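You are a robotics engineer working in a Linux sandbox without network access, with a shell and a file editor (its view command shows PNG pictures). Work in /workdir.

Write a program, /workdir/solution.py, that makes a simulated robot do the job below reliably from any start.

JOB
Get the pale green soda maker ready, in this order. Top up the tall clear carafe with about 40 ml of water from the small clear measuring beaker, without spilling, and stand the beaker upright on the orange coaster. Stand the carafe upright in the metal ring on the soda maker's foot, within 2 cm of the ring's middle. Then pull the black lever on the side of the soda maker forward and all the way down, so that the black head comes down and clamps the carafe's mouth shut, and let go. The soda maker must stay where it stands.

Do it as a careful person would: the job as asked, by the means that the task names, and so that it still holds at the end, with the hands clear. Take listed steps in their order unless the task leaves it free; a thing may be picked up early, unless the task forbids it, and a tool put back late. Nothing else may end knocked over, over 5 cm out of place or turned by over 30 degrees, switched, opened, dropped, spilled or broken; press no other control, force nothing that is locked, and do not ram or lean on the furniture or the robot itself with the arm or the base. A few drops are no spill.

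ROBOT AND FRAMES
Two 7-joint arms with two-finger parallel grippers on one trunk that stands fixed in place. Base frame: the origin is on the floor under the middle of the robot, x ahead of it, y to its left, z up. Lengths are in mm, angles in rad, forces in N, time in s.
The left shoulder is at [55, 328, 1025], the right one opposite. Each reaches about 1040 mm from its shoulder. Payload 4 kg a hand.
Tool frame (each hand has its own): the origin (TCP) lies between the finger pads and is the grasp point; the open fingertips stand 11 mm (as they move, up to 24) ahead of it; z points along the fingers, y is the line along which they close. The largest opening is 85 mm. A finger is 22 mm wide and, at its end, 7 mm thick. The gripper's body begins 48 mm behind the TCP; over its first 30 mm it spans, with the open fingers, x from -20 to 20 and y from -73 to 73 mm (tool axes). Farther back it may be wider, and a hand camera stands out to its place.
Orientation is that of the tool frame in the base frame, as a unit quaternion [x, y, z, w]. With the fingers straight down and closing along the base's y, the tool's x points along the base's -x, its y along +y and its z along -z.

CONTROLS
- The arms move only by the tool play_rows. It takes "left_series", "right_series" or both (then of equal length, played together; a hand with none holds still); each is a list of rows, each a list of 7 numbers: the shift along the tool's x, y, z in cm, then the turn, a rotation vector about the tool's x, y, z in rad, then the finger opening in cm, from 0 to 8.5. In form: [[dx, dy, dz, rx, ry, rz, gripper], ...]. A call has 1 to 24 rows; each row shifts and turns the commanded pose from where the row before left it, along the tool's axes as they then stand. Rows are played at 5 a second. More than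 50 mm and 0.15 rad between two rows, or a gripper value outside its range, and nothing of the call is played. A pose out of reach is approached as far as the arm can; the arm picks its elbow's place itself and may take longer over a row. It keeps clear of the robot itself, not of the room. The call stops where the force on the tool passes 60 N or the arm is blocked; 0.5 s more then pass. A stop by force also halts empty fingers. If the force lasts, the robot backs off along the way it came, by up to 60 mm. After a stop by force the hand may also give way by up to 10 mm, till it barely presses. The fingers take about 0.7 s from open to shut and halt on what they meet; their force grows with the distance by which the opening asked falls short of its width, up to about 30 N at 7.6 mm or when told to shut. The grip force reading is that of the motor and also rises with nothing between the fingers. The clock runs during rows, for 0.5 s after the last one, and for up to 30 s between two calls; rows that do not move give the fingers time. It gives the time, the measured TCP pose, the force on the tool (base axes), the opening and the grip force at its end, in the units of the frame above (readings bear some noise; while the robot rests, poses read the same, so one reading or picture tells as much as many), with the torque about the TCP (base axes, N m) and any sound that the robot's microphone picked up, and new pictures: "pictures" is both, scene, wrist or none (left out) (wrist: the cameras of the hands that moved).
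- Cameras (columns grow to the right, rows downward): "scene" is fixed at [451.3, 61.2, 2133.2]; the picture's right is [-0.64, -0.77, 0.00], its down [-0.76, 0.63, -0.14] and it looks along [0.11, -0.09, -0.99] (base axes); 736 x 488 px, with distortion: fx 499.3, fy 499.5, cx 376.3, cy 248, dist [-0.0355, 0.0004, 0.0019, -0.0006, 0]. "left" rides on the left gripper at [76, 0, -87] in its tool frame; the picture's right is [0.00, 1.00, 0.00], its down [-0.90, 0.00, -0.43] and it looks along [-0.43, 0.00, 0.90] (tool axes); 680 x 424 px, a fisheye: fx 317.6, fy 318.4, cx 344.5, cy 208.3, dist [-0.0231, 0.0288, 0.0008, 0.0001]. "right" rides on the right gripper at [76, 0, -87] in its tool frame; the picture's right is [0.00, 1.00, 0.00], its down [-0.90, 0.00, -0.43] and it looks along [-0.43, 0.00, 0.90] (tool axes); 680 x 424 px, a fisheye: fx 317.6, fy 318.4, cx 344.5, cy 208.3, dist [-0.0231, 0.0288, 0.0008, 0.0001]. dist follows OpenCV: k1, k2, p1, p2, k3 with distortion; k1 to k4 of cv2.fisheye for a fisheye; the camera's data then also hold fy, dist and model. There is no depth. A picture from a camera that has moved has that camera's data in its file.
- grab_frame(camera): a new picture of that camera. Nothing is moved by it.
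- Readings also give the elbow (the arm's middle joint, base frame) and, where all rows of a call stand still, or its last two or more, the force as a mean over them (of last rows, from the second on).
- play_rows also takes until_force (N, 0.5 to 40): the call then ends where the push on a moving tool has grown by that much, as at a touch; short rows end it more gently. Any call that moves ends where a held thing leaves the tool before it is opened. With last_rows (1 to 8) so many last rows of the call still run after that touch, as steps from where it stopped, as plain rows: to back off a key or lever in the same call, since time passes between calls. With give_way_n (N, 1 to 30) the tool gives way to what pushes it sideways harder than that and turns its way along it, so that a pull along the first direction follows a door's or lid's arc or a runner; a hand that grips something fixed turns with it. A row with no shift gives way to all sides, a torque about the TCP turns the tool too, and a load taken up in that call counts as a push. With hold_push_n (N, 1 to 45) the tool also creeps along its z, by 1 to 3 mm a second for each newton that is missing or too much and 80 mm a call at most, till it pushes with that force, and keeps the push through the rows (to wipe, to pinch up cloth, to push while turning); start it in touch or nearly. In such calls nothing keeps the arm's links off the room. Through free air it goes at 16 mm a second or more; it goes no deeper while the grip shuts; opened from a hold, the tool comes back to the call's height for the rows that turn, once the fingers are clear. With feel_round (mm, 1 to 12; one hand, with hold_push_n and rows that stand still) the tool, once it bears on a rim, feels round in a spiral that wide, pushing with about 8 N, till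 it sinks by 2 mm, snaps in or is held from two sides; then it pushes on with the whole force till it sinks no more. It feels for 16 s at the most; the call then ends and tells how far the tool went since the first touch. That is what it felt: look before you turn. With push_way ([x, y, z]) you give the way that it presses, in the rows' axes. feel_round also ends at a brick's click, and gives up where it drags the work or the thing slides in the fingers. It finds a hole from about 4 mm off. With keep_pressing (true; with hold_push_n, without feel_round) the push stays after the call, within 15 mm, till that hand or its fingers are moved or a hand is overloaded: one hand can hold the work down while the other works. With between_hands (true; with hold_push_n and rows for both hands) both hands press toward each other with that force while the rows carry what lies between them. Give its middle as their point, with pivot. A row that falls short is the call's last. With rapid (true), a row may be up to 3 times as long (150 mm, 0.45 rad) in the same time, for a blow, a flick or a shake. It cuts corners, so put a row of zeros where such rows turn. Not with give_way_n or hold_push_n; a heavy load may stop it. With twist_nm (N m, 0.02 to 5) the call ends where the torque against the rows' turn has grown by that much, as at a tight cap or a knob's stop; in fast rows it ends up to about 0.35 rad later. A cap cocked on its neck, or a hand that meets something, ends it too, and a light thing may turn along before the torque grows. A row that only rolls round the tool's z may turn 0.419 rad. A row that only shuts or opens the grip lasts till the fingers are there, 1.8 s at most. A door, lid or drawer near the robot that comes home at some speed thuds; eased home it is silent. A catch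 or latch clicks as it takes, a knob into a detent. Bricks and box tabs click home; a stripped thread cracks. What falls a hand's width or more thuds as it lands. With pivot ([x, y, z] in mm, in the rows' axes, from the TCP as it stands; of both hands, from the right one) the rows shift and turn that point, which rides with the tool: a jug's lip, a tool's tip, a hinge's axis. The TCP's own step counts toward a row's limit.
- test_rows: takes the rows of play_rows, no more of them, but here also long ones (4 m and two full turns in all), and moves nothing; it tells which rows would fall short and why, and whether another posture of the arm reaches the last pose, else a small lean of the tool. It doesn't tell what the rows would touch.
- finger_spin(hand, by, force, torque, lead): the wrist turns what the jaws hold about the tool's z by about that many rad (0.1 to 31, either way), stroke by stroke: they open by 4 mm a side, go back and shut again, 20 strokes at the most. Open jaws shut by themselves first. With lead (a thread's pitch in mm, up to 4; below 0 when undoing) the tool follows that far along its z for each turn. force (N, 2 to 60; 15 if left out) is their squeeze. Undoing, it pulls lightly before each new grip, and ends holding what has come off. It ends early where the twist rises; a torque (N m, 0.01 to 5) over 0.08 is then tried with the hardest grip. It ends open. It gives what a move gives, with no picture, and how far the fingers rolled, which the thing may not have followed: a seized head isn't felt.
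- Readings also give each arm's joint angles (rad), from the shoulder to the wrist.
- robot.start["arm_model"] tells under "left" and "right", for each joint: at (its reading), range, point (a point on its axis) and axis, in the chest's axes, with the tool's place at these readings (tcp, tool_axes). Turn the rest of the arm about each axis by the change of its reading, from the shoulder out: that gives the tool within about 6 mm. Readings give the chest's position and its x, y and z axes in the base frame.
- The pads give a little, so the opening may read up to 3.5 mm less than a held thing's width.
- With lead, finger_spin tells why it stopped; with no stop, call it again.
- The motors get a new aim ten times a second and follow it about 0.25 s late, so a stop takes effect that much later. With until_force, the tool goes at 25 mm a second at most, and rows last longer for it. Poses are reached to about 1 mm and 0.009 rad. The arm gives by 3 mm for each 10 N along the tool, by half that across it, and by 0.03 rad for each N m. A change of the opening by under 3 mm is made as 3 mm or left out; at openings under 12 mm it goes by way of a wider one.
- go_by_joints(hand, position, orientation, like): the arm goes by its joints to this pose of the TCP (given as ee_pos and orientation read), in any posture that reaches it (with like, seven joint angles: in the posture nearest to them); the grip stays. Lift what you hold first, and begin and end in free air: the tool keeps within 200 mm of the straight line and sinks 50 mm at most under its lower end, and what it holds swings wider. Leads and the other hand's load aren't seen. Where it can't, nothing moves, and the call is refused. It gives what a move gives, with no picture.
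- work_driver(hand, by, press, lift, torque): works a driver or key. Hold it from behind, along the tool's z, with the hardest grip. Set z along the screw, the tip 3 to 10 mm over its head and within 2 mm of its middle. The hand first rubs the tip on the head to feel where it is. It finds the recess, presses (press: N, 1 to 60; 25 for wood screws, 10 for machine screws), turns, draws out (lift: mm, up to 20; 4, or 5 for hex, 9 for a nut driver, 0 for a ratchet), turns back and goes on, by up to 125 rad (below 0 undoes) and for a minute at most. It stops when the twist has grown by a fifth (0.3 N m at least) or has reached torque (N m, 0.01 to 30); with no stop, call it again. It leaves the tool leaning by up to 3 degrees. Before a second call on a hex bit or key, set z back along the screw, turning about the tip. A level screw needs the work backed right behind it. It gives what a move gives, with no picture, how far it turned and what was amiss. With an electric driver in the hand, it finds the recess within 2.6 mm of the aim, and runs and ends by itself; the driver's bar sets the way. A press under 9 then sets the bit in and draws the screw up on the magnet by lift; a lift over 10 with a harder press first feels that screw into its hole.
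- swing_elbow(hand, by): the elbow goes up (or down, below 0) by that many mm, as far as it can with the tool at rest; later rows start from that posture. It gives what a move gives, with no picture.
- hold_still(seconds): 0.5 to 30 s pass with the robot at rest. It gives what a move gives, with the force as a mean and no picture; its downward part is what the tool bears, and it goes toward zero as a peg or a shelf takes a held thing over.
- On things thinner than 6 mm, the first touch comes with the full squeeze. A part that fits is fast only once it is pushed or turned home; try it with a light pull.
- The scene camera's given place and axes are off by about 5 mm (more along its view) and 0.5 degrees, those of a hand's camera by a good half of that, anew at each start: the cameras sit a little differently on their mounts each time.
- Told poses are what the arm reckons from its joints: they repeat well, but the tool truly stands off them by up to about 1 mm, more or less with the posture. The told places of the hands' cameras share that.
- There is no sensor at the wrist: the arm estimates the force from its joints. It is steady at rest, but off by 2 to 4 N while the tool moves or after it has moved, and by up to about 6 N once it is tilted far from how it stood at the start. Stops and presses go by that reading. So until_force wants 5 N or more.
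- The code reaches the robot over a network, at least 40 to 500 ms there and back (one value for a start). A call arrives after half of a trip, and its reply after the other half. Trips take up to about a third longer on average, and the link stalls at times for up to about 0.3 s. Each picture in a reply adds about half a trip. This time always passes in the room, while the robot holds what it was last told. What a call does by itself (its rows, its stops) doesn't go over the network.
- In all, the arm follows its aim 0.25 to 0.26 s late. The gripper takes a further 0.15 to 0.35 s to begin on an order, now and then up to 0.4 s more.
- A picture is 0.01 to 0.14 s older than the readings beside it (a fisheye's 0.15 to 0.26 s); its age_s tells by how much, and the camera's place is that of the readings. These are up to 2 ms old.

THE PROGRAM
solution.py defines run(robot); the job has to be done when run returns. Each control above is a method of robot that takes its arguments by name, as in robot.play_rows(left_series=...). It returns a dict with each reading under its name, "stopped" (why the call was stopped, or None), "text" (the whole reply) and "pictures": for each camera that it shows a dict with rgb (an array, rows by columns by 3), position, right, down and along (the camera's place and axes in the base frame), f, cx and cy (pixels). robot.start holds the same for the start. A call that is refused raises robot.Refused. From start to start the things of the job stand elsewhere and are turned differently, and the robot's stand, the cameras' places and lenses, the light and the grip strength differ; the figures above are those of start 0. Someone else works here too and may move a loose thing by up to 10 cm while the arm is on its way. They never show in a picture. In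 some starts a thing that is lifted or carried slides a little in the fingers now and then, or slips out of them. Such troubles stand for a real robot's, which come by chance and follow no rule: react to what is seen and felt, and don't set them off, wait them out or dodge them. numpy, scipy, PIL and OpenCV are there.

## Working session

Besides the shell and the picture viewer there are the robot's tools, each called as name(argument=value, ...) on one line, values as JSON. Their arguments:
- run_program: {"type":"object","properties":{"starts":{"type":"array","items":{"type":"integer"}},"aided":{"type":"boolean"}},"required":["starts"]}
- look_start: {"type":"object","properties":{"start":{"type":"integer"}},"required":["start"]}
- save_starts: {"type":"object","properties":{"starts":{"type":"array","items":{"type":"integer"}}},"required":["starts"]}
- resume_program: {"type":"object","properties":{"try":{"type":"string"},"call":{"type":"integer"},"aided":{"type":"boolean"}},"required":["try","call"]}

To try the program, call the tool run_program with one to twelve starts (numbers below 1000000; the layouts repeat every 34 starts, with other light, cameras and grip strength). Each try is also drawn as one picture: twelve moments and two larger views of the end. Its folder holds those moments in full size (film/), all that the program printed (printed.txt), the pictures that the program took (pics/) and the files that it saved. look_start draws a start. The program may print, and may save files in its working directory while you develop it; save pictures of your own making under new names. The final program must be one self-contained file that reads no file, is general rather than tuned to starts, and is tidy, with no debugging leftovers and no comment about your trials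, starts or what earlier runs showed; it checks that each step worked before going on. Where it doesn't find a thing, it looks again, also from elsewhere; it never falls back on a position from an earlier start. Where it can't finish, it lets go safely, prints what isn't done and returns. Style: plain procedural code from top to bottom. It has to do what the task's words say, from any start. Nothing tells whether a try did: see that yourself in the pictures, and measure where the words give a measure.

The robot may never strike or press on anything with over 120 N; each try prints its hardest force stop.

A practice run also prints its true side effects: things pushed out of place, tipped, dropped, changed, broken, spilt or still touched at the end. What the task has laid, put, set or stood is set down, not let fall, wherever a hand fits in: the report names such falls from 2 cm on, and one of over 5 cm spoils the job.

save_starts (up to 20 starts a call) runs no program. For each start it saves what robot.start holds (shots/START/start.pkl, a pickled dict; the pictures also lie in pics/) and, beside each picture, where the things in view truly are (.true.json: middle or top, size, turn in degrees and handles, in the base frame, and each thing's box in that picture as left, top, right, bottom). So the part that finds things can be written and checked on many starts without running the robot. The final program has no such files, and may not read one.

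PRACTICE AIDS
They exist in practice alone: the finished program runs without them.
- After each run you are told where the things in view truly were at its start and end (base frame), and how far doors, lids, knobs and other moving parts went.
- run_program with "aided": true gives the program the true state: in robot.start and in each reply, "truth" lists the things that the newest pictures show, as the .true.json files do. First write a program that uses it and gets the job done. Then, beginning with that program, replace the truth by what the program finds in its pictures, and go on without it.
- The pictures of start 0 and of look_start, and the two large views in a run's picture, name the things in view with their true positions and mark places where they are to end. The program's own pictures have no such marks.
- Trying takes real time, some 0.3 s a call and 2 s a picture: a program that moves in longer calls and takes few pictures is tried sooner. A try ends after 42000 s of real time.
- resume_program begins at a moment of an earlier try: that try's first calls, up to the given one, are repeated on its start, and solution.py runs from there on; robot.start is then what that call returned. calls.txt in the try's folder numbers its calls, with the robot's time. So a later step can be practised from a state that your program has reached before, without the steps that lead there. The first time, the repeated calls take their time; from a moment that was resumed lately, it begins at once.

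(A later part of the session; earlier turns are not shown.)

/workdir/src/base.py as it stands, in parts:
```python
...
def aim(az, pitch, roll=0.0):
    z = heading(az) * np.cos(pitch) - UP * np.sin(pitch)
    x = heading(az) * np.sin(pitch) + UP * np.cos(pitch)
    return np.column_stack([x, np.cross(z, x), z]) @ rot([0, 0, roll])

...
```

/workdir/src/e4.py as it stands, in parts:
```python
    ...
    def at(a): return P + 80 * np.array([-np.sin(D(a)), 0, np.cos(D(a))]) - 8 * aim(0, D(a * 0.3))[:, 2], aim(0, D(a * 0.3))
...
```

View /workdir/v/a.png

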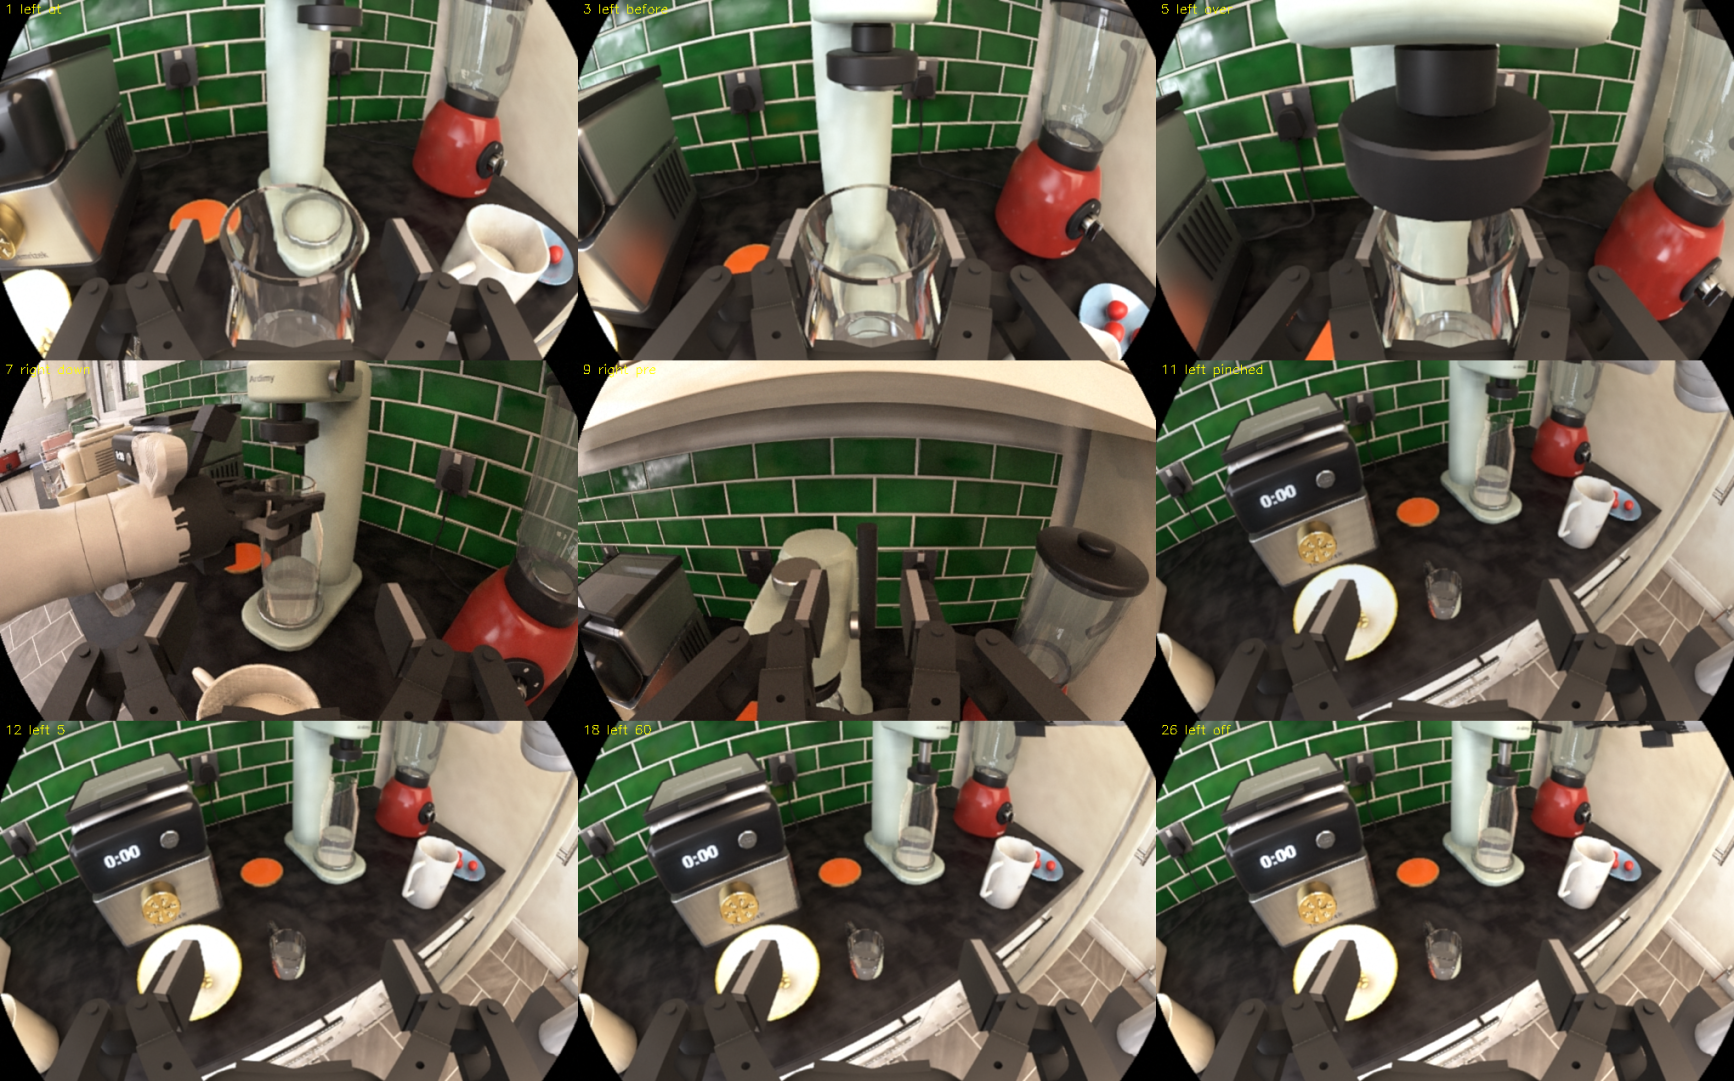

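```bash
cd /workdir
cat > src/p1_motion.py <<'E'
"""Tops up the carafe from the beaker, stands both in their places and clamps the soda maker.

Lengths are in mm, angles in rad, poses are 4 x 4 matrices in the base frame.
"""
from types import SimpleNamespace

import cv2
import numpy as np
from scipy import ndimage, optimize
from scipy.spatial.transform import Rotation

DEG = np.pi / 180
UP = np.array([0.0, 0.0, 1.0])
COUNTER = 910.0
WANTED_ML = 40.0

# Shapes, each in its own frame on the counter. Cylinders are (x, y, radius, bottom, top).
# The beaker's x points to its spout; the soda maker's points from the ring to the column.
BEAKER_TOP, BEAKER_RADIUS, SPOUT = 70.0, 26.0, 33.0
CARAFE_TOP, MOUTH_RADIUS, NECK = 194.0, 28.5, 177.0
COASTER_TOP, COASTER_RADIUS = 6.0, 48.0
FOOT_TOP = 16.0
LEVER_PIVOT = np.array([15.0, -56.0, 322.0])
SOLIDS = {
    'beaker': [(0, 0, 26, 0, 70), (27, 0, 6, 58, 70), (-35, 0, 7, 12, 66), (-50, 0, 7, 12, 66)],
    'carafe': [(0, 0, 39, 0, 135), (0, 0, 34, 135, 160), (0, 0, 28.5, 160, 194)],
    'coaster': [(0, 0, 48, 0, 6)],
    'maker': [(-10, 0, 65, 0, 24), (45, 0, 63, 0, 16), (100, 0, 63, 0, 16), (120, 0, 40, 0, 352),
              (0, 0, 42, 298, 352), (40, 0, 42, 298, 352), (80, 0, 42, 298, 352), (0, 0, 33, 256, 298),
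              (25, 0, 19, 352, 372), (15, -56, 11, 312, 412)],
}
# Boxes of the hand behind its fingers, in the tool frame: x from, x to, half width, z from, z to.
HAND_BOXES = [(-18, 18, 40, -100, -48), (-56, -37, 18, -120, -84), (65, 100, 15, -115, -84),
              (36, 75, 46, -168, -140)]

S = SimpleNamespace()


class Trouble(Exception):
    """A step could not be done."""


class Dropped(Trouble):
    """The thing has left the fingers."""


# ---------------------------------------------------------------- poses

def turn(vector):
    return cv2.Rodrigues(np.array(vector, float))[0]


def turn_between(a, b):
    """The rotation vector that takes pose a to pose b, in a's axes."""
    return Rotation.from_matrix(a[:3, :3].T @ b[:3, :3]).as_rotvec()


def frame(position=(0, 0, 0), rotation=np.eye(3)):
    pose = np.eye(4)
    pose[:3, :3], pose[:3, 3] = rotation, position
    return pose


def carry(pose, points):
    return np.asarray(points, float) @ pose[:3, :3].T + pose[:3, 3]


def heading(azimuth):
    return np.array([np.cos(azimuth), np.sin(azimuth), 0.0])


def azimuth_of(vector):
    return np.arctan2(vector[1], vector[0])


def standing(x, y, yaw=0.0, z=COUNTER):
    return frame([x, y, z], turn(yaw * UP))


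def lean_of(pose):
    return np.arccos(min(pose[2, 2], 1.0))


def pointing(position, azimuth, pitch, roll=0.0):
    """The tool pose with its fingers pitched down along an azimuth and its camera on top."""
    return frame(position, turn(azimuth * UP) @ turn([0, pitch + np.pi / 2, 0]) @ turn([0, 0, np.pi + roll]))


def looking(eye, target):
    """The tool pose whose camera is at eye and looks at target."""
    way = np.array(target, float) - eye
    pitch = np.arctan2(-way[2], np.hypot(way[0], way[1])) - 0.444
    return pointing(eye, azimuth_of(way), pitch) @ frame([-76, 0, 87])


def raised(pose, by):
    return frame(by * UP) @ pose


def drawn_back(pose, by):
    return pose @ frame([0, 0, -by])


def steps(a, b, shift, angle=0.1):
    """Evenly spaced poses after a, up to b."""
    way, spin = b[:3, 3] - a[:3, 3], turn_between(a, b)
    count = int(np.ceil(max(np.linalg.norm(way) / shift, np.linalg.norm(spin) / angle, 1e-6)))
    return [frame(a[:3, 3] + way * k / count, a[:3, :3] @ turn(spin * k / count)) for k in range(1, count + 1)]


# ---------------------------------------------------------------- the arms

def note(reply):
    S.now.update(reply)
    return reply


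def tool(hand):
    return frame(S.now[hand + '_ee_pos'], Rotation.from_quat(S.now[hand + '_orientation']).as_matrix())


def joints(hand):
    return np.array(S.now[hand + '_joint angles'])


def forward(hand, q):
    """The tool pose, and a point on each joint's axis with that axis, at the joint angles q."""
    model = S.robot.start['arm_model'][hand]
    rotation, shift = np.eye(3), np.array(S.robot.start['chest position'])
    points, axes = [], []
    for point, axis, change in zip(np.array(model['point']), np.array(model['axis']), q - np.array(model['at'])):
        points.append(rotation @ point + shift)
        axes.append(rotation @ axis)
        rotation = rotation @ turn(axis * change)
        shift = points[-1] - rotation @ point
    pose = frame(rotation @ model['tcp'] + shift, rotation @ np.transpose(model['tool_axes']))
    return pose, np.array(points), np.array(axes)


def posture(hand, pose, near=None):
    """Joint angles for a pose, or None: those nearest to near, or else with the elbow upright."""
    low, high = (np.array(S.robot.start['arm_model'][hand]['range']) + [0.06, -0.06]).T
    q = np.array([0.4, 0.3, 0, 1.7, 0, 0.3, 0]) if near is None else near
    for count in range(45):
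        reached, points, axes = forward(hand, q)
        miss = np.r_[(pose[:3, 3] - reached[:3, 3]) / 300, reached[:3, :3] @ turn_between(reached, pose)]
        settling = near is None and count < 25
        if np.linalg.norm(miss) < 0.003 and not settling:
            return q
        jacobian = np.r_[np.cross(axes, reached[:3, 3] - points).T / 300, axes.T]
        pull = settling * np.array([0, 0, 0.03, 0, 0.004, 0, 0.001])
        change = np.linalg.solve(jacobian.T @ jacobian + np.diag(pull + 0.003), jacobian.T @ miss - pull * q)
        q = np.clip(q + change * 0.4 / max(np.abs(change).max(), 0.4), low, high)
    return None


def reaches(hand, poses):
    """Whether the arm can run through these poses in rows without its elbow swinging out."""
    q = posture(hand, poses[0])
    for a, b in zip(poses, poses[1:]):
        for pose in steps(a, b, 30):
            q = None if q is None else posture(hand, pose, q)
            if q is None or abs(q[2]) > 0.9:
                return False
    return q is not None


def play(hand, poses, **options):
    """Plays one row for each pose; tells whether all of them ran without a stop."""
    for first in range(0, len(poses), 24):
        rows = []
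        for pose in poses[first:first + 24]:
            last = S.aim[hand]
            shift = last[:3, :3].T @ (pose[:3, 3] - last[:3, 3]) / 10
            rows.append([*shift.tolist(), *turn_between(last, pose).tolist(), S.opening[hand] / 10])
            S.aim[hand] = pose
        reply = note(S.robot.play_rows(**{hand + '_series': rows}, **options))
        if reply['stopped'] or np.linalg.norm(tool(hand)[:3, 3] - S.aim[hand][:3, 3]) > 12:
            S.aim[hand] = tool(hand)
            check_hold(hand)
            return False
    check_hold(hand)
    return True


def slide(hand, pose, shift=15, **options):
    """Moves the tool straight to a pose; tells whether it got there without a stop."""
    return play(hand, steps(S.aim[hand], pose, shift, 0.08), **options)


def set_fingers(hand, opening):
    """Opens or shuts the fingers and returns the gap between them."""
    S.opening[hand] = float(opening)
    play(hand, [S.aim[hand]] * 2)
    return S.now[hand + '_finger_gap']


def check_hold(hand):
    if hand == 'left' and S.held and S.now['left_finger_gap'] < 40:
        name, S.held = S.held, None
        raise Dropped(f'the {name} slipped out of the fingers')


# ---------------------------------------------------------------- keeping clear

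def box_points(x_from, x_to, y_from, y_to, z_from, z_to):
    spans = [np.linspace(a, b, int((b - a) / 14) + 2) for a, b in ((x_from, x_to), (y_from, y_to), (z_from, z_to))]
    return np.stack(np.meshgrid(*spans), -1).reshape(-1, 3)


def circle(radius, z, count=24, start=0.0, end=2 * np.pi):
    angle = start + (np.arange(count) + 0.5) / count * (end - start)
    return np.stack([radius * np.cos(angle), radius * np.sin(angle), z + 0 * angle], -1)


def hand_points(opening):
    finger = np.r_[box_points(-11, 11, opening / 2, opening / 2 + 12, -20, 19),
                   box_points(-17, 17, opening / 2 + 8, opening / 2 + 33, -40, -21),
                   box_points(-17, 17, 54, max(66, opening / 2 + 35), -84, -45)]
    wrist = [circle(38 if z > -260 else 50, z, 14) for z in range(-100, -370, -20)]
    boxes = [box_points(a, b, -half, half, c, d) for a, b, half, c, d in HAND_BOXES]
    return np.concatenate([finger, finger * [1, -1, 1], *wrist, *boxes])


def solid_points(name):
    return np.concatenate([circle(radius, z, int(radius / 2) + 3) + [x, y, 0] for x, y, radius, bottom, top in SOLIDS[name]
                           for z in np.linspace(bottom, top, int((top - bottom) / 14) + 2)])


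def distance(points, without=()):
    """How far each point is from the things of the job and from the other things on the counter."""
    cell = np.clip(np.rint((points - S.map_corner) / S.map_cell).astype(int), 0, np.array(S.map.shape) - 1)
    nearest = np.hypot(S.map[tuple(cell.T)], np.linalg.norm(S.map_corner + cell * S.map_cell - points, axis=1))
    for name, pose in S.at.items():
        if name not in without and name != S.held:
            x, y, radius, bottom, top = np.array(SOLIDS[name], float).T[..., None]
            px, py, pz = carry(np.linalg.inv(pose), points).T
            out, over = np.hypot(px - x, py - y) - radius, np.maximum(bottom - pz, pz - top)
            gap = np.hypot(np.maximum(out, 0), np.maximum(over, 0)) + np.minimum(np.maximum(out, over), 0)
            nearest = np.minimum(nearest, gap.min(0))
    return nearest


def room(poses, body, without=()):
    """The least clearance of a body, given as points, at these poses."""
    return min(distance(carry(pose, body), without).min() for pose in poses)


def arm_points(hand, q):
    """Points along the middle of the upper arm, the forearm and the wrist."""
    pose, points, _ = forward(hand, q)
    corners = [points[1], points[3], points[5], carry(pose, [0, 0, -100])]
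    return np.concatenate([np.linspace(a, b, 9) for a, b in zip(corners, corners[1:])])


def way_room(hand, a, b, body, lean_limit, needed):
    """The least clearance on the way by the joints from a to b; gives up below needed."""
    other = 'right' if hand == 'left' else 'left'
    other_hand, other_arm = carry(tool(other), hand_points(85)[::12]), arm_points(other, joints(other))
    least = np.inf
    for q in np.linspace(a, b, int(np.abs(b - a).max() / 0.07) + 3)[1:]:
        pose, arm = forward(hand, q)[0], arm_points(hand, q)
        points = carry(pose, body)
        if hand == 'left' and S.held and lean_of(pose @ S.in_hand) > lean_limit:
            return -np.inf
        least = min(least, distance(points).min(), distance(arm).min() - 55, points[:, 2].min() - COUNTER,
                    np.linalg.norm(points[::9, None] - other_hand, axis=2).min() - 30,
                    np.linalg.norm(points[::9, None] - other_arm, axis=2).min() - 70,
                    np.linalg.norm(arm[:, None] - other_arm, axis=2).min() - 120)
        if least < needed:
            break
    return least


def route(hand, goal):
    """Postures that lead to the goal pose, by way of one or two others where that gives more room."""
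    start, end = joints(hand), posture(hand, goal)
    if end is None:
        raise Trouble('a pose is out of reach')
    body, lean_limit = hand_points(S.now[hand + '_finger_gap']), np.pi
    if hand == 'left' and S.held:
        body = np.r_[body, carry(S.in_hand, solid_points(S.held))]
        lean_limit = max(lean_of(goal @ S.in_hand) + 2 * DEG, lean_of(tool(hand) @ S.in_hand) + 2 * DEG, 12 * DEG)
    enough = min(25, room([tool(hand), goal], body) - 2)
    best, best_room = [end], way_room(hand, start, end, body, lean_limit, -np.inf)
    random = np.random.default_rng(0)
    for count in range(400):
        if best_room >= enough - count / 40:
            break
        vias = []
        for share in np.sort(random.random(1 + count % 2)):
            near = start + (end - start) * np.r_[[share] * 6, np.clip(random.normal(share, 0.5), 0, 1)]
            shift = (random.normal(size=3) * [1, 1, 0.6] + [-0.4, 0, 0.8]) * min(40 + count, 110)
            vias.append(posture(hand, frame(shift) @ forward(hand, near)[0], near))
        if all(q is not None and abs(q[2]) < 0.9 for q in vias):
            least = np.inf
            for a, b in zip([start] + vias, vias + [end]):
                if least > best_room:
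                    least = min(least, way_room(hand, a, b, body, lean_limit, best_room))
            if least > best_room:
                best, best_room = vias + [end], least
    if best_room < min(3, enough):
        raise Trouble('there is no clear way for the hand')
    return best


def hop(hand, q):
    """Goes by the joints to q, in halves where the tool would swing wide."""
    way = np.linspace(joints(hand), q, 9)
    places = np.array([forward(hand, part)[0][:3, 3] for part in way])
    wide = np.linalg.norm(places - np.linspace(places[0], places[-1], 9), axis=1).max()
    if wide > 130 or places[:, 2].min() < min(places[0, 2], places[-1, 2]) - 30:
        hop(hand, way[4])
        return hop(hand, q)
    pose = forward(hand, q)[0]
    reply = note(S.robot.go_by_joints(hand=hand, position=pose[:3, 3].tolist(), like=q.tolist(),
                                      orientation=Rotation.from_matrix(pose[:3, :3]).as_quat().tolist()))
    S.aim[hand] = tool(hand) if reply['stopped'] else pose
    check_hold(hand)
    if reply['stopped']:
        raise Trouble('the arm was stopped on its way: ' + reply['stopped'])


def travel(hand, goal):
    """Takes the tool through free air to the goal pose."""
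    for q in route(hand, goal):
        hop(hand, q)
E
python3 - <<'E'
exec(open('/workdir/src/p1_motion.py').read())
import sys; sys.path.insert(0,'/workdir/src'); import base
print(np.abs(pointing([0,0,0],0.3,0.4,0.2)[:3,:3]-base.aim(0.3,0.4,0.2)).max(), len(hand_points(66)), len(solid_points('beaker')), len(solid_points('carafe')))
E
```

```text
1.6653345369377348e-16 792 184 370
```

```bash
cd /workdir && ls -la . src runs && cat src/p1_motion.py
```

```text
.:
total 76
drwxr-xr-x  8 agent agent 4096 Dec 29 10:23 .
drwxr-xr-x 22 root  root  4096 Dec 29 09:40 ..
-rw-r--r--  1 agent agent  873 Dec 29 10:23 emu.py
-rw-r--r--  1 agent agent 1169 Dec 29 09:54 kin.py
-rw-r--r--  1 agent agent  668 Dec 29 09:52 mont.py
-rw-r--r--  1 agent agent  360 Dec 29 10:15 off.py
drwxr-xr-x  2 agent agent 4096 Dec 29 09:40 pics
-rw-r--r--  1 agent agent  983 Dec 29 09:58 rect.py
drwxr-xr-x  8 agent agent 4096 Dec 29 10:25 runs
drwxr-xr-x 42 agent agent 4096 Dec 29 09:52 shots
-rw-r--r--  1 agent agent 8955 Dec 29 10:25 solution.py
drwxr-xr-x  2 agent agent 4096 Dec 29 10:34 src
drwxr-xr-x  3 agent agent 4096 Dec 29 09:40 start0
-rw-r--r--  1 agent agent  565 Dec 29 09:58 sv.py
-rw-r--r--  1 agent agent  978 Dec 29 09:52 tab.py
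drwxr-xr-x  2 agent agent 4096 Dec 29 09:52 v

runs:
total 32
drwxr-xr-x 8 agent agent 4096 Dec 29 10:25 .
drwxr-xr-x 8 agent agent 4096 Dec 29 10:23 ..
drwxr-xr-x 4 agent agent 4096 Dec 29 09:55 003_start1
drwxr-xr-x 4 agent agent 4096 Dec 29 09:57 004_start1
drwxr-xr-x 4 agent agent 4096 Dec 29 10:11 005_start1
drwxr-xr-x 4 agent agent 4096 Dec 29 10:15 006_start1
drwxr-xr-x 4 agent agent 4096 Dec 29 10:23 007_start1
drwxr-xr-x 4 agent agent 4096 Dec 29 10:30 008_start1

src:
total 52
drwxr-xr-x 2 agent agent  4096 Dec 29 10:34 .
drwxr-xr-x 8 agent agent  4096 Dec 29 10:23 ..
-rw-r--r-- 1 agent agent  2648 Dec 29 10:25 arm.py
-rw-r--r-- 1 agent agent  2025 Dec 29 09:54 base.py
-rw-r--r-- 1 agent agent  2197 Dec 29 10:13 dev.py
-rw-r--r-- 1 agent agent  1433 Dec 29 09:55 e1.py
-rw-r--r-- 1 agent agent  2208 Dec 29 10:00 e2.py
-rw-r--r-- 1 agent agent  1863 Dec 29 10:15 e3.py
-rw-r--r-- 1 agent agent  2085 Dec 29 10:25 e4.py
-rw-r--r-- 1 agent agent 13602 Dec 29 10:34 p1_motion.py
"""Tops up the carafe from the beaker, stands both in their places and clamps the soda maker.

Lengths are in mm, angles in rad, poses are 4 x 4 matrices in the base frame.
"""
from types import SimpleNamespace

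import cv2
import numpy as np
from scipy import ndimage, optimize
from scipy.spatial.transform import Rotation

DEG = np.pi / 180
UP = np.array([0.0, 0.0, 1.0])
COUNTER = 910.0
WANTED_ML = 40.0

# Shapes, each in its own frame on the counter. Cylinders are (x, y, radius, bottom, top).
# The beaker's x points to its spout; the soda maker's points from the ring to the column.
BEAKER_TOP, BEAKER_RADIUS, SPOUT = 70.0, 26.0, 33.0
CARAFE_TOP, MOUTH_RADIUS, NECK = 194.0, 28.5, 177.0
COASTER_TOP, COASTER_RADIUS = 6.0, 48.0
FOOT_TOP = 16.0
LEVER_PIVOT = np.array([15.0, -56.0, 322.0])
SOLIDS = {
    'beaker': [(0, 0, 26, 0, 70), (27, 0, 6, 58, 70), (-35, 0, 7, 12, 66), (-50, 0, 7, 12, 66)],
    'carafe': [(0, 0, 39, 0, 135), (0, 0, 34, 135, 160), (0, 0, 28.5, 160, 194)],
    'coaster': [(0, 0, 48, 0, 6)],
    'maker': [(-10, 0, 65, 0, 24), (45, 0, 63, 0, 16), (100, 0, 63, 0, 16), (120, 0, 40, 0, 352),
              (0, 0, 42, 298, 352), (40, 0, 42, 298, 352), (80, 0, 42, 298, 352), (0, 0, 33, 256, 298),
              (25, 0, 19, 352, 372), (15, -56, 11, 312, 412)],
}
# Boxes of the hand behind its fingers, in the tool frame: x from, x to, half width, z from, z to.
HAND_BOXES = [(-18, 18, 40, -100, -48), (-56, -37, 18, -120, -84), (65, 100, 15, -115, -84),
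              (36, 75, 46, -168, -140)]

S = SimpleNamespace()


class Trouble(Exception):
    """A step could not be done."""


class Dropped(Trouble):
    """The thing has left the fingers."""


# ---------------------------------------------------------------- poses

def turn(vector):
    return cv2.Rodrigues(np.array(vector, float))[0]


def turn_between(a, b):
    """The rotation vector that takes pose a to pose b, in a's axes."""
    return Rotation.from_matrix(a[:3, :3].T @ b[:3, :3]).as_rotvec()


def frame(position=(0, 0, 0), rotation=np.eye(3)):
    pose = np.eye(4)
    pose[:3, :3], pose[:3, 3] = rotation, position
    return pose


def carry(pose, points):
    return np.asarray(points, float) @ pose[:3, :3].T + pose[:3, 3]


def heading(azimuth):
    return np.array([np.cos(azimuth), np.sin(azimuth), 0.0])


def azimuth_of(vector):
    return np.arctan2(vector[1], vector[0])


def standing(x, y, yaw=0.0, z=COUNTER):
    return frame([x, y, z], turn(yaw * UP))


def lean_of(pose):
    return np.arccos(min(pose[2, 2], 1.0))


def pointing(position, azimuth, pitch, roll=0.0):
    """The tool pose with its fingers pitched down along an azimuth and its camera on top."""
    return frame(position, turn(azimuth * UP) @ turn([0, pitch + np.pi / 2, 0]) @ turn([0, 0, np.pi + roll]))


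def looking(eye, target):
    """The tool pose whose camera is at eye and looks at target."""
    way = np.array(target, float) - eye
    pitch = np.arctan2(-way[2], np.hypot(way[0], way[1])) - 0.444
    return pointing(eye, azimuth_of(way), pitch) @ frame([-76, 0, 87])


def raised(pose, by):
    return frame(by * UP) @ pose


def drawn_back(pose, by):
    return pose @ frame([0, 0, -by])


def steps(a, b, shift, angle=0.1):
    """Evenly spaced poses after a, up to b."""
    way, spin = b[:3, 3] - a[:3, 3], turn_between(a, b)
    count = int(np.ceil(max(np.linalg.norm(way) / shift, np.linalg.norm(spin) / angle, 1e-6)))
    return [frame(a[:3, 3] + way * k / count, a[:3, :3] @ turn(spin * k / count)) for k in range(1, count + 1)]


# ---------------------------------------------------------------- the arms

def note(reply):
    S.now.update(reply)
    return reply


def tool(hand):
    return frame(S.now[hand + '_ee_pos'], Rotation.from_quat(S.now[hand + '_orientation']).as_matrix())


def joints(hand):
    return np.array(S.now[hand + '_joint angles'])


def forward(hand, q):
    """The tool pose, and a point on each joint's axis with that axis, at the joint angles q."""
    model = S.robot.start['arm_model'][hand]
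    rotation, shift = np.eye(3), np.array(S.robot.start['chest position'])
    points, axes = [], []
    for point, axis, change in zip(np.array(model['point']), np.array(model['axis']), q - np.array(model['at'])):
        points.append(rotation @ point + shift)
        axes.append(rotation @ axis)
        rotation = rotation @ turn(axis * change)
        shift = points[-1] - rotation @ point
    pose = frame(rotation @ model['tcp'] + shift, rotation @ np.transpose(model['tool_axes']))
    return pose, np.array(points), np.array(axes)


def posture(hand, pose, near=None):
    """Joint angles for a pose, or None: those nearest to near, or else with the elbow upright."""
    low, high = (np.array(S.robot.start['arm_model'][hand]['range']) + [0.06, -0.06]).T
    q = np.array([0.4, 0.3, 0, 1.7, 0, 0.3, 0]) if near is None else near
    for count in range(45):
        reached, points, axes = forward(hand, q)
        miss = np.r_[(pose[:3, 3] - reached[:3, 3]) / 300, reached[:3, :3] @ turn_between(reached, pose)]
        settling = near is None and count < 25
        if np.linalg.norm(miss) < 0.003 and not settling:
            return q
        jacobian = np.r_[np.cross(axes, reached[:3, 3] - points).T / 300, axes.T]
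        pull = settling * np.array([0, 0, 0.03, 0, 0.004, 0, 0.001])
        change = np.linalg.solve(jacobian.T @ jacobian + np.diag(pull + 0.003), jacobian.T @ miss - pull * q)
        q = np.clip(q + change * 0.4 / max(np.abs(change).max(), 0.4), low, high)
    return None


def reaches(hand, poses):
    """Whether the arm can run through these poses in rows without its elbow swinging out."""
    q = posture(hand, poses[0])
    for a, b in zip(poses, poses[1:]):
        for pose in steps(a, b, 30):
            q = None if q is None else posture(hand, pose, q)
            if q is None or abs(q[2]) > 0.9:
                return False
    return q is not None


def play(hand, poses, **options):
    """Plays one row for each pose; tells whether all of them ran without a stop."""
    for first in range(0, len(poses), 24):
        rows = []
        for pose in poses[first:first + 24]:
            last = S.aim[hand]
            shift = last[:3, :3].T @ (pose[:3, 3] - last[:3, 3]) / 10
            rows.append([*shift.tolist(), *turn_between(last, pose).tolist(), S.opening[hand] / 10])
            S.aim[hand] = pose
        reply = note(S.robot.play_rows(**{hand + '_series': rows}, **options))
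        if reply['stopped'] or np.linalg.norm(tool(hand)[:3, 3] - S.aim[hand][:3, 3]) > 12:
            S.aim[hand] = tool(hand)
            check_hold(hand)
            return False
    check_hold(hand)
    return True


def slide(hand, pose, shift=15, **options):
    """Moves the tool straight to a pose; tells whether it got there without a stop."""
    return play(hand, steps(S.aim[hand], pose, shift, 0.08), **options)


def set_fingers(hand, opening):
    """Opens or shuts the fingers and returns the gap between them."""
    S.opening[hand] = float(opening)
    play(hand, [S.aim[hand]] * 2)
    return S.now[hand + '_finger_gap']


def check_hold(hand):
    if hand == 'left' and S.held and S.now['left_finger_gap'] < 40:
        name, S.held = S.held, None
        raise Dropped(f'the {name} slipped out of the fingers')


# ---------------------------------------------------------------- keeping clear

def box_points(x_from, x_to, y_from, y_to, z_from, z_to):
    spans = [np.linspace(a, b, int((b - a) / 14) + 2) for a, b in ((x_from, x_to), (y_from, y_to), (z_from, z_to))]
    return np.stack(np.meshgrid(*spans), -1).reshape(-1, 3)


def circle(radius, z, count=24, start=0.0, end=2 * np.pi):
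    angle = start + (np.arange(count) + 0.5) / count * (end - start)
    return np.stack([radius * np.cos(angle), radius * np.sin(angle), z + 0 * angle], -1)


def hand_points(opening):
    finger = np.r_[box_points(-11, 11, opening / 2, opening / 2 + 12, -20, 19),
                   box_points(-17, 17, opening / 2 + 8, opening / 2 + 33, -40, -21),
                   box_points(-17, 17, 54, max(66, opening / 2 + 35), -84, -45)]
    wrist = [circle(38 if z > -260 else 50, z, 14) for z in range(-100, -370, -20)]
    boxes = [box_points(a, b, -half, half, c, d) for a, b, half, c, d in HAND_BOXES]
    return np.concatenate([finger, finger * [1, -1, 1], *wrist, *boxes])


def solid_points(name):
    return np.concatenate([circle(radius, z, int(radius / 2) + 3) + [x, y, 0] for x, y, radius, bottom, top in SOLIDS[name]
                           for z in np.linspace(bottom, top, int((top - bottom) / 14) + 2)])


def distance(points, without=()):
    """How far each point is from the things of the job and from the other things on the counter."""
    cell = np.clip(np.rint((points - S.map_corner) / S.map_cell).astype(int), 0, np.array(S.map.shape) - 1)
    nearest = np.hypot(S.map[tuple(cell.T)], np.linalg.norm(S.map_corner + cell * S.map_cell - points, axis=1))
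    for name, pose in S.at.items():
        if name not in without and name != S.held:
            x, y, radius, bottom, top = np.array(SOLIDS[name], float).T[..., None]
            px, py, pz = carry(np.linalg.inv(pose), points).T
            out, over = np.hypot(px - x, py - y) - radius, np.maximum(bottom - pz, pz - top)
            gap = np.hypot(np.maximum(out, 0), np.maximum(over, 0)) + np.minimum(np.maximum(out, over), 0)
            nearest = np.minimum(nearest, gap.min(0))
    return nearest


def room(poses, body, without=()):
    """The least clearance of a body, given as points, at these poses."""
    return min(distance(carry(pose, body), without).min() for pose in poses)


def arm_points(hand, q):
    """Points along the middle of the upper arm, the forearm and the wrist."""
    pose, points, _ = forward(hand, q)
    corners = [points[1], points[3], points[5], carry(pose, [0, 0, -100])]
    return np.concatenate([np.linspace(a, b, 9) for a, b in zip(corners, corners[1:])])


def way_room(hand, a, b, body, lean_limit, needed):
    """The least clearance on the way by the joints from a to b; gives up below needed."""
    other = 'right' if hand == 'left' else 'left'
    other_hand, other_arm = carry(tool(other), hand_points(85)[::12]), arm_points(other, joints(other))
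    least = np.inf
    for q in np.linspace(a, b, int(np.abs(b - a).max() / 0.07) + 3)[1:]:
        pose, arm = forward(hand, q)[0], arm_points(hand, q)
        points = carry(pose, body)
        if hand == 'left' and S.held and lean_of(pose @ S.in_hand) > lean_limit:
            return -np.inf
        least = min(least, distance(points).min(), distance(arm).min() - 55, points[:, 2].min() - COUNTER,
                    np.linalg.norm(points[::9, None] - other_hand, axis=2).min() - 30,
                    np.linalg.norm(points[::9, None] - other_arm, axis=2).min() - 70,
                    np.linalg.norm(arm[:, None] - other_arm, axis=2).min() - 120)
        if least < needed:
            break
    return least


def route(hand, goal):
    """Postures that lead to the goal pose, by way of one or two others where that gives more room."""
    start, end = joints(hand), posture(hand, goal)
    if end is None:
        raise Trouble('a pose is out of reach')
    body, lean_limit = hand_points(S.now[hand + '_finger_gap']), np.pi
    if hand == 'left' and S.held:
        body = np.r_[body, carry(S.in_hand, solid_points(S.held))]
        lean_limit = max(lean_of(goal @ S.in_hand) + 2 * DEG, lean_of(tool(hand) @ S.in_hand) + 2 * DEG, 12 * DEG)
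    enough = min(25, room([tool(hand), goal], body) - 2)
    best, best_room = [end], way_room(hand, start, end, body, lean_limit, -np.inf)
    random = np.random.default_rng(0)
    for count in range(400):
        if best_room >= enough - count / 40:
            break
        vias = []
        for share in np.sort(random.random(1 + count % 2)):
            near = start + (end - start) * np.r_[[share] * 6, np.clip(random.normal(share, 0.5), 0, 1)]
            shift = (random.normal(size=3) * [1, 1, 0.6] + [-0.4, 0, 0.8]) * min(40 + count, 110)
            vias.append(posture(hand, frame(shift) @ forward(hand, near)[0], near))
        if all(q is not None and abs(q[2]) < 0.9 for q in vias):
            least = np.inf
            for a, b in zip([start] + vias, vias + [end]):
                if least > best_room:
                    least = min(least, way_room(hand, a, b, body, lean_limit, best_room))
            if least > best_room:
                best, best_room = vias + [end], least
    if best_room < min(3, enough):
        raise Trouble('there is no clear way for the hand')
    return best


def hop(hand, q):
    """Goes by the joints to q, in halves where the tool would swing wide."""
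    way = np.linspace(joints(hand), q, 9)
    places = np.array([forward(hand, part)[0][:3, 3] for part in way])
    wide = np.linalg.norm(places - np.linspace(places[0], places[-1], 9), axis=1).max()
    if wide > 130 or places[:, 2].min() < min(places[0, 2], places[-1, 2]) - 30:
        hop(hand, way[4])
        return hop(hand, q)
    pose = forward(hand, q)[0]
    reply = note(S.robot.go_by_joints(hand=hand, position=pose[:3, 3].tolist(), like=q.tolist(),
                                      orientation=Rotation.from_matrix(pose[:3, :3]).as_quat().tolist()))
    S.aim[hand] = tool(hand) if reply['stopped'] else pose
    check_hold(hand)
    if reply['stopped']:
        raise Trouble('the arm was stopped on its way: ' + reply['stopped'])


def travel(hand, goal):
    """Takes the tool through free air to the goal pose."""
    for q in route(hand, goal):
        hop(hand, q)
```

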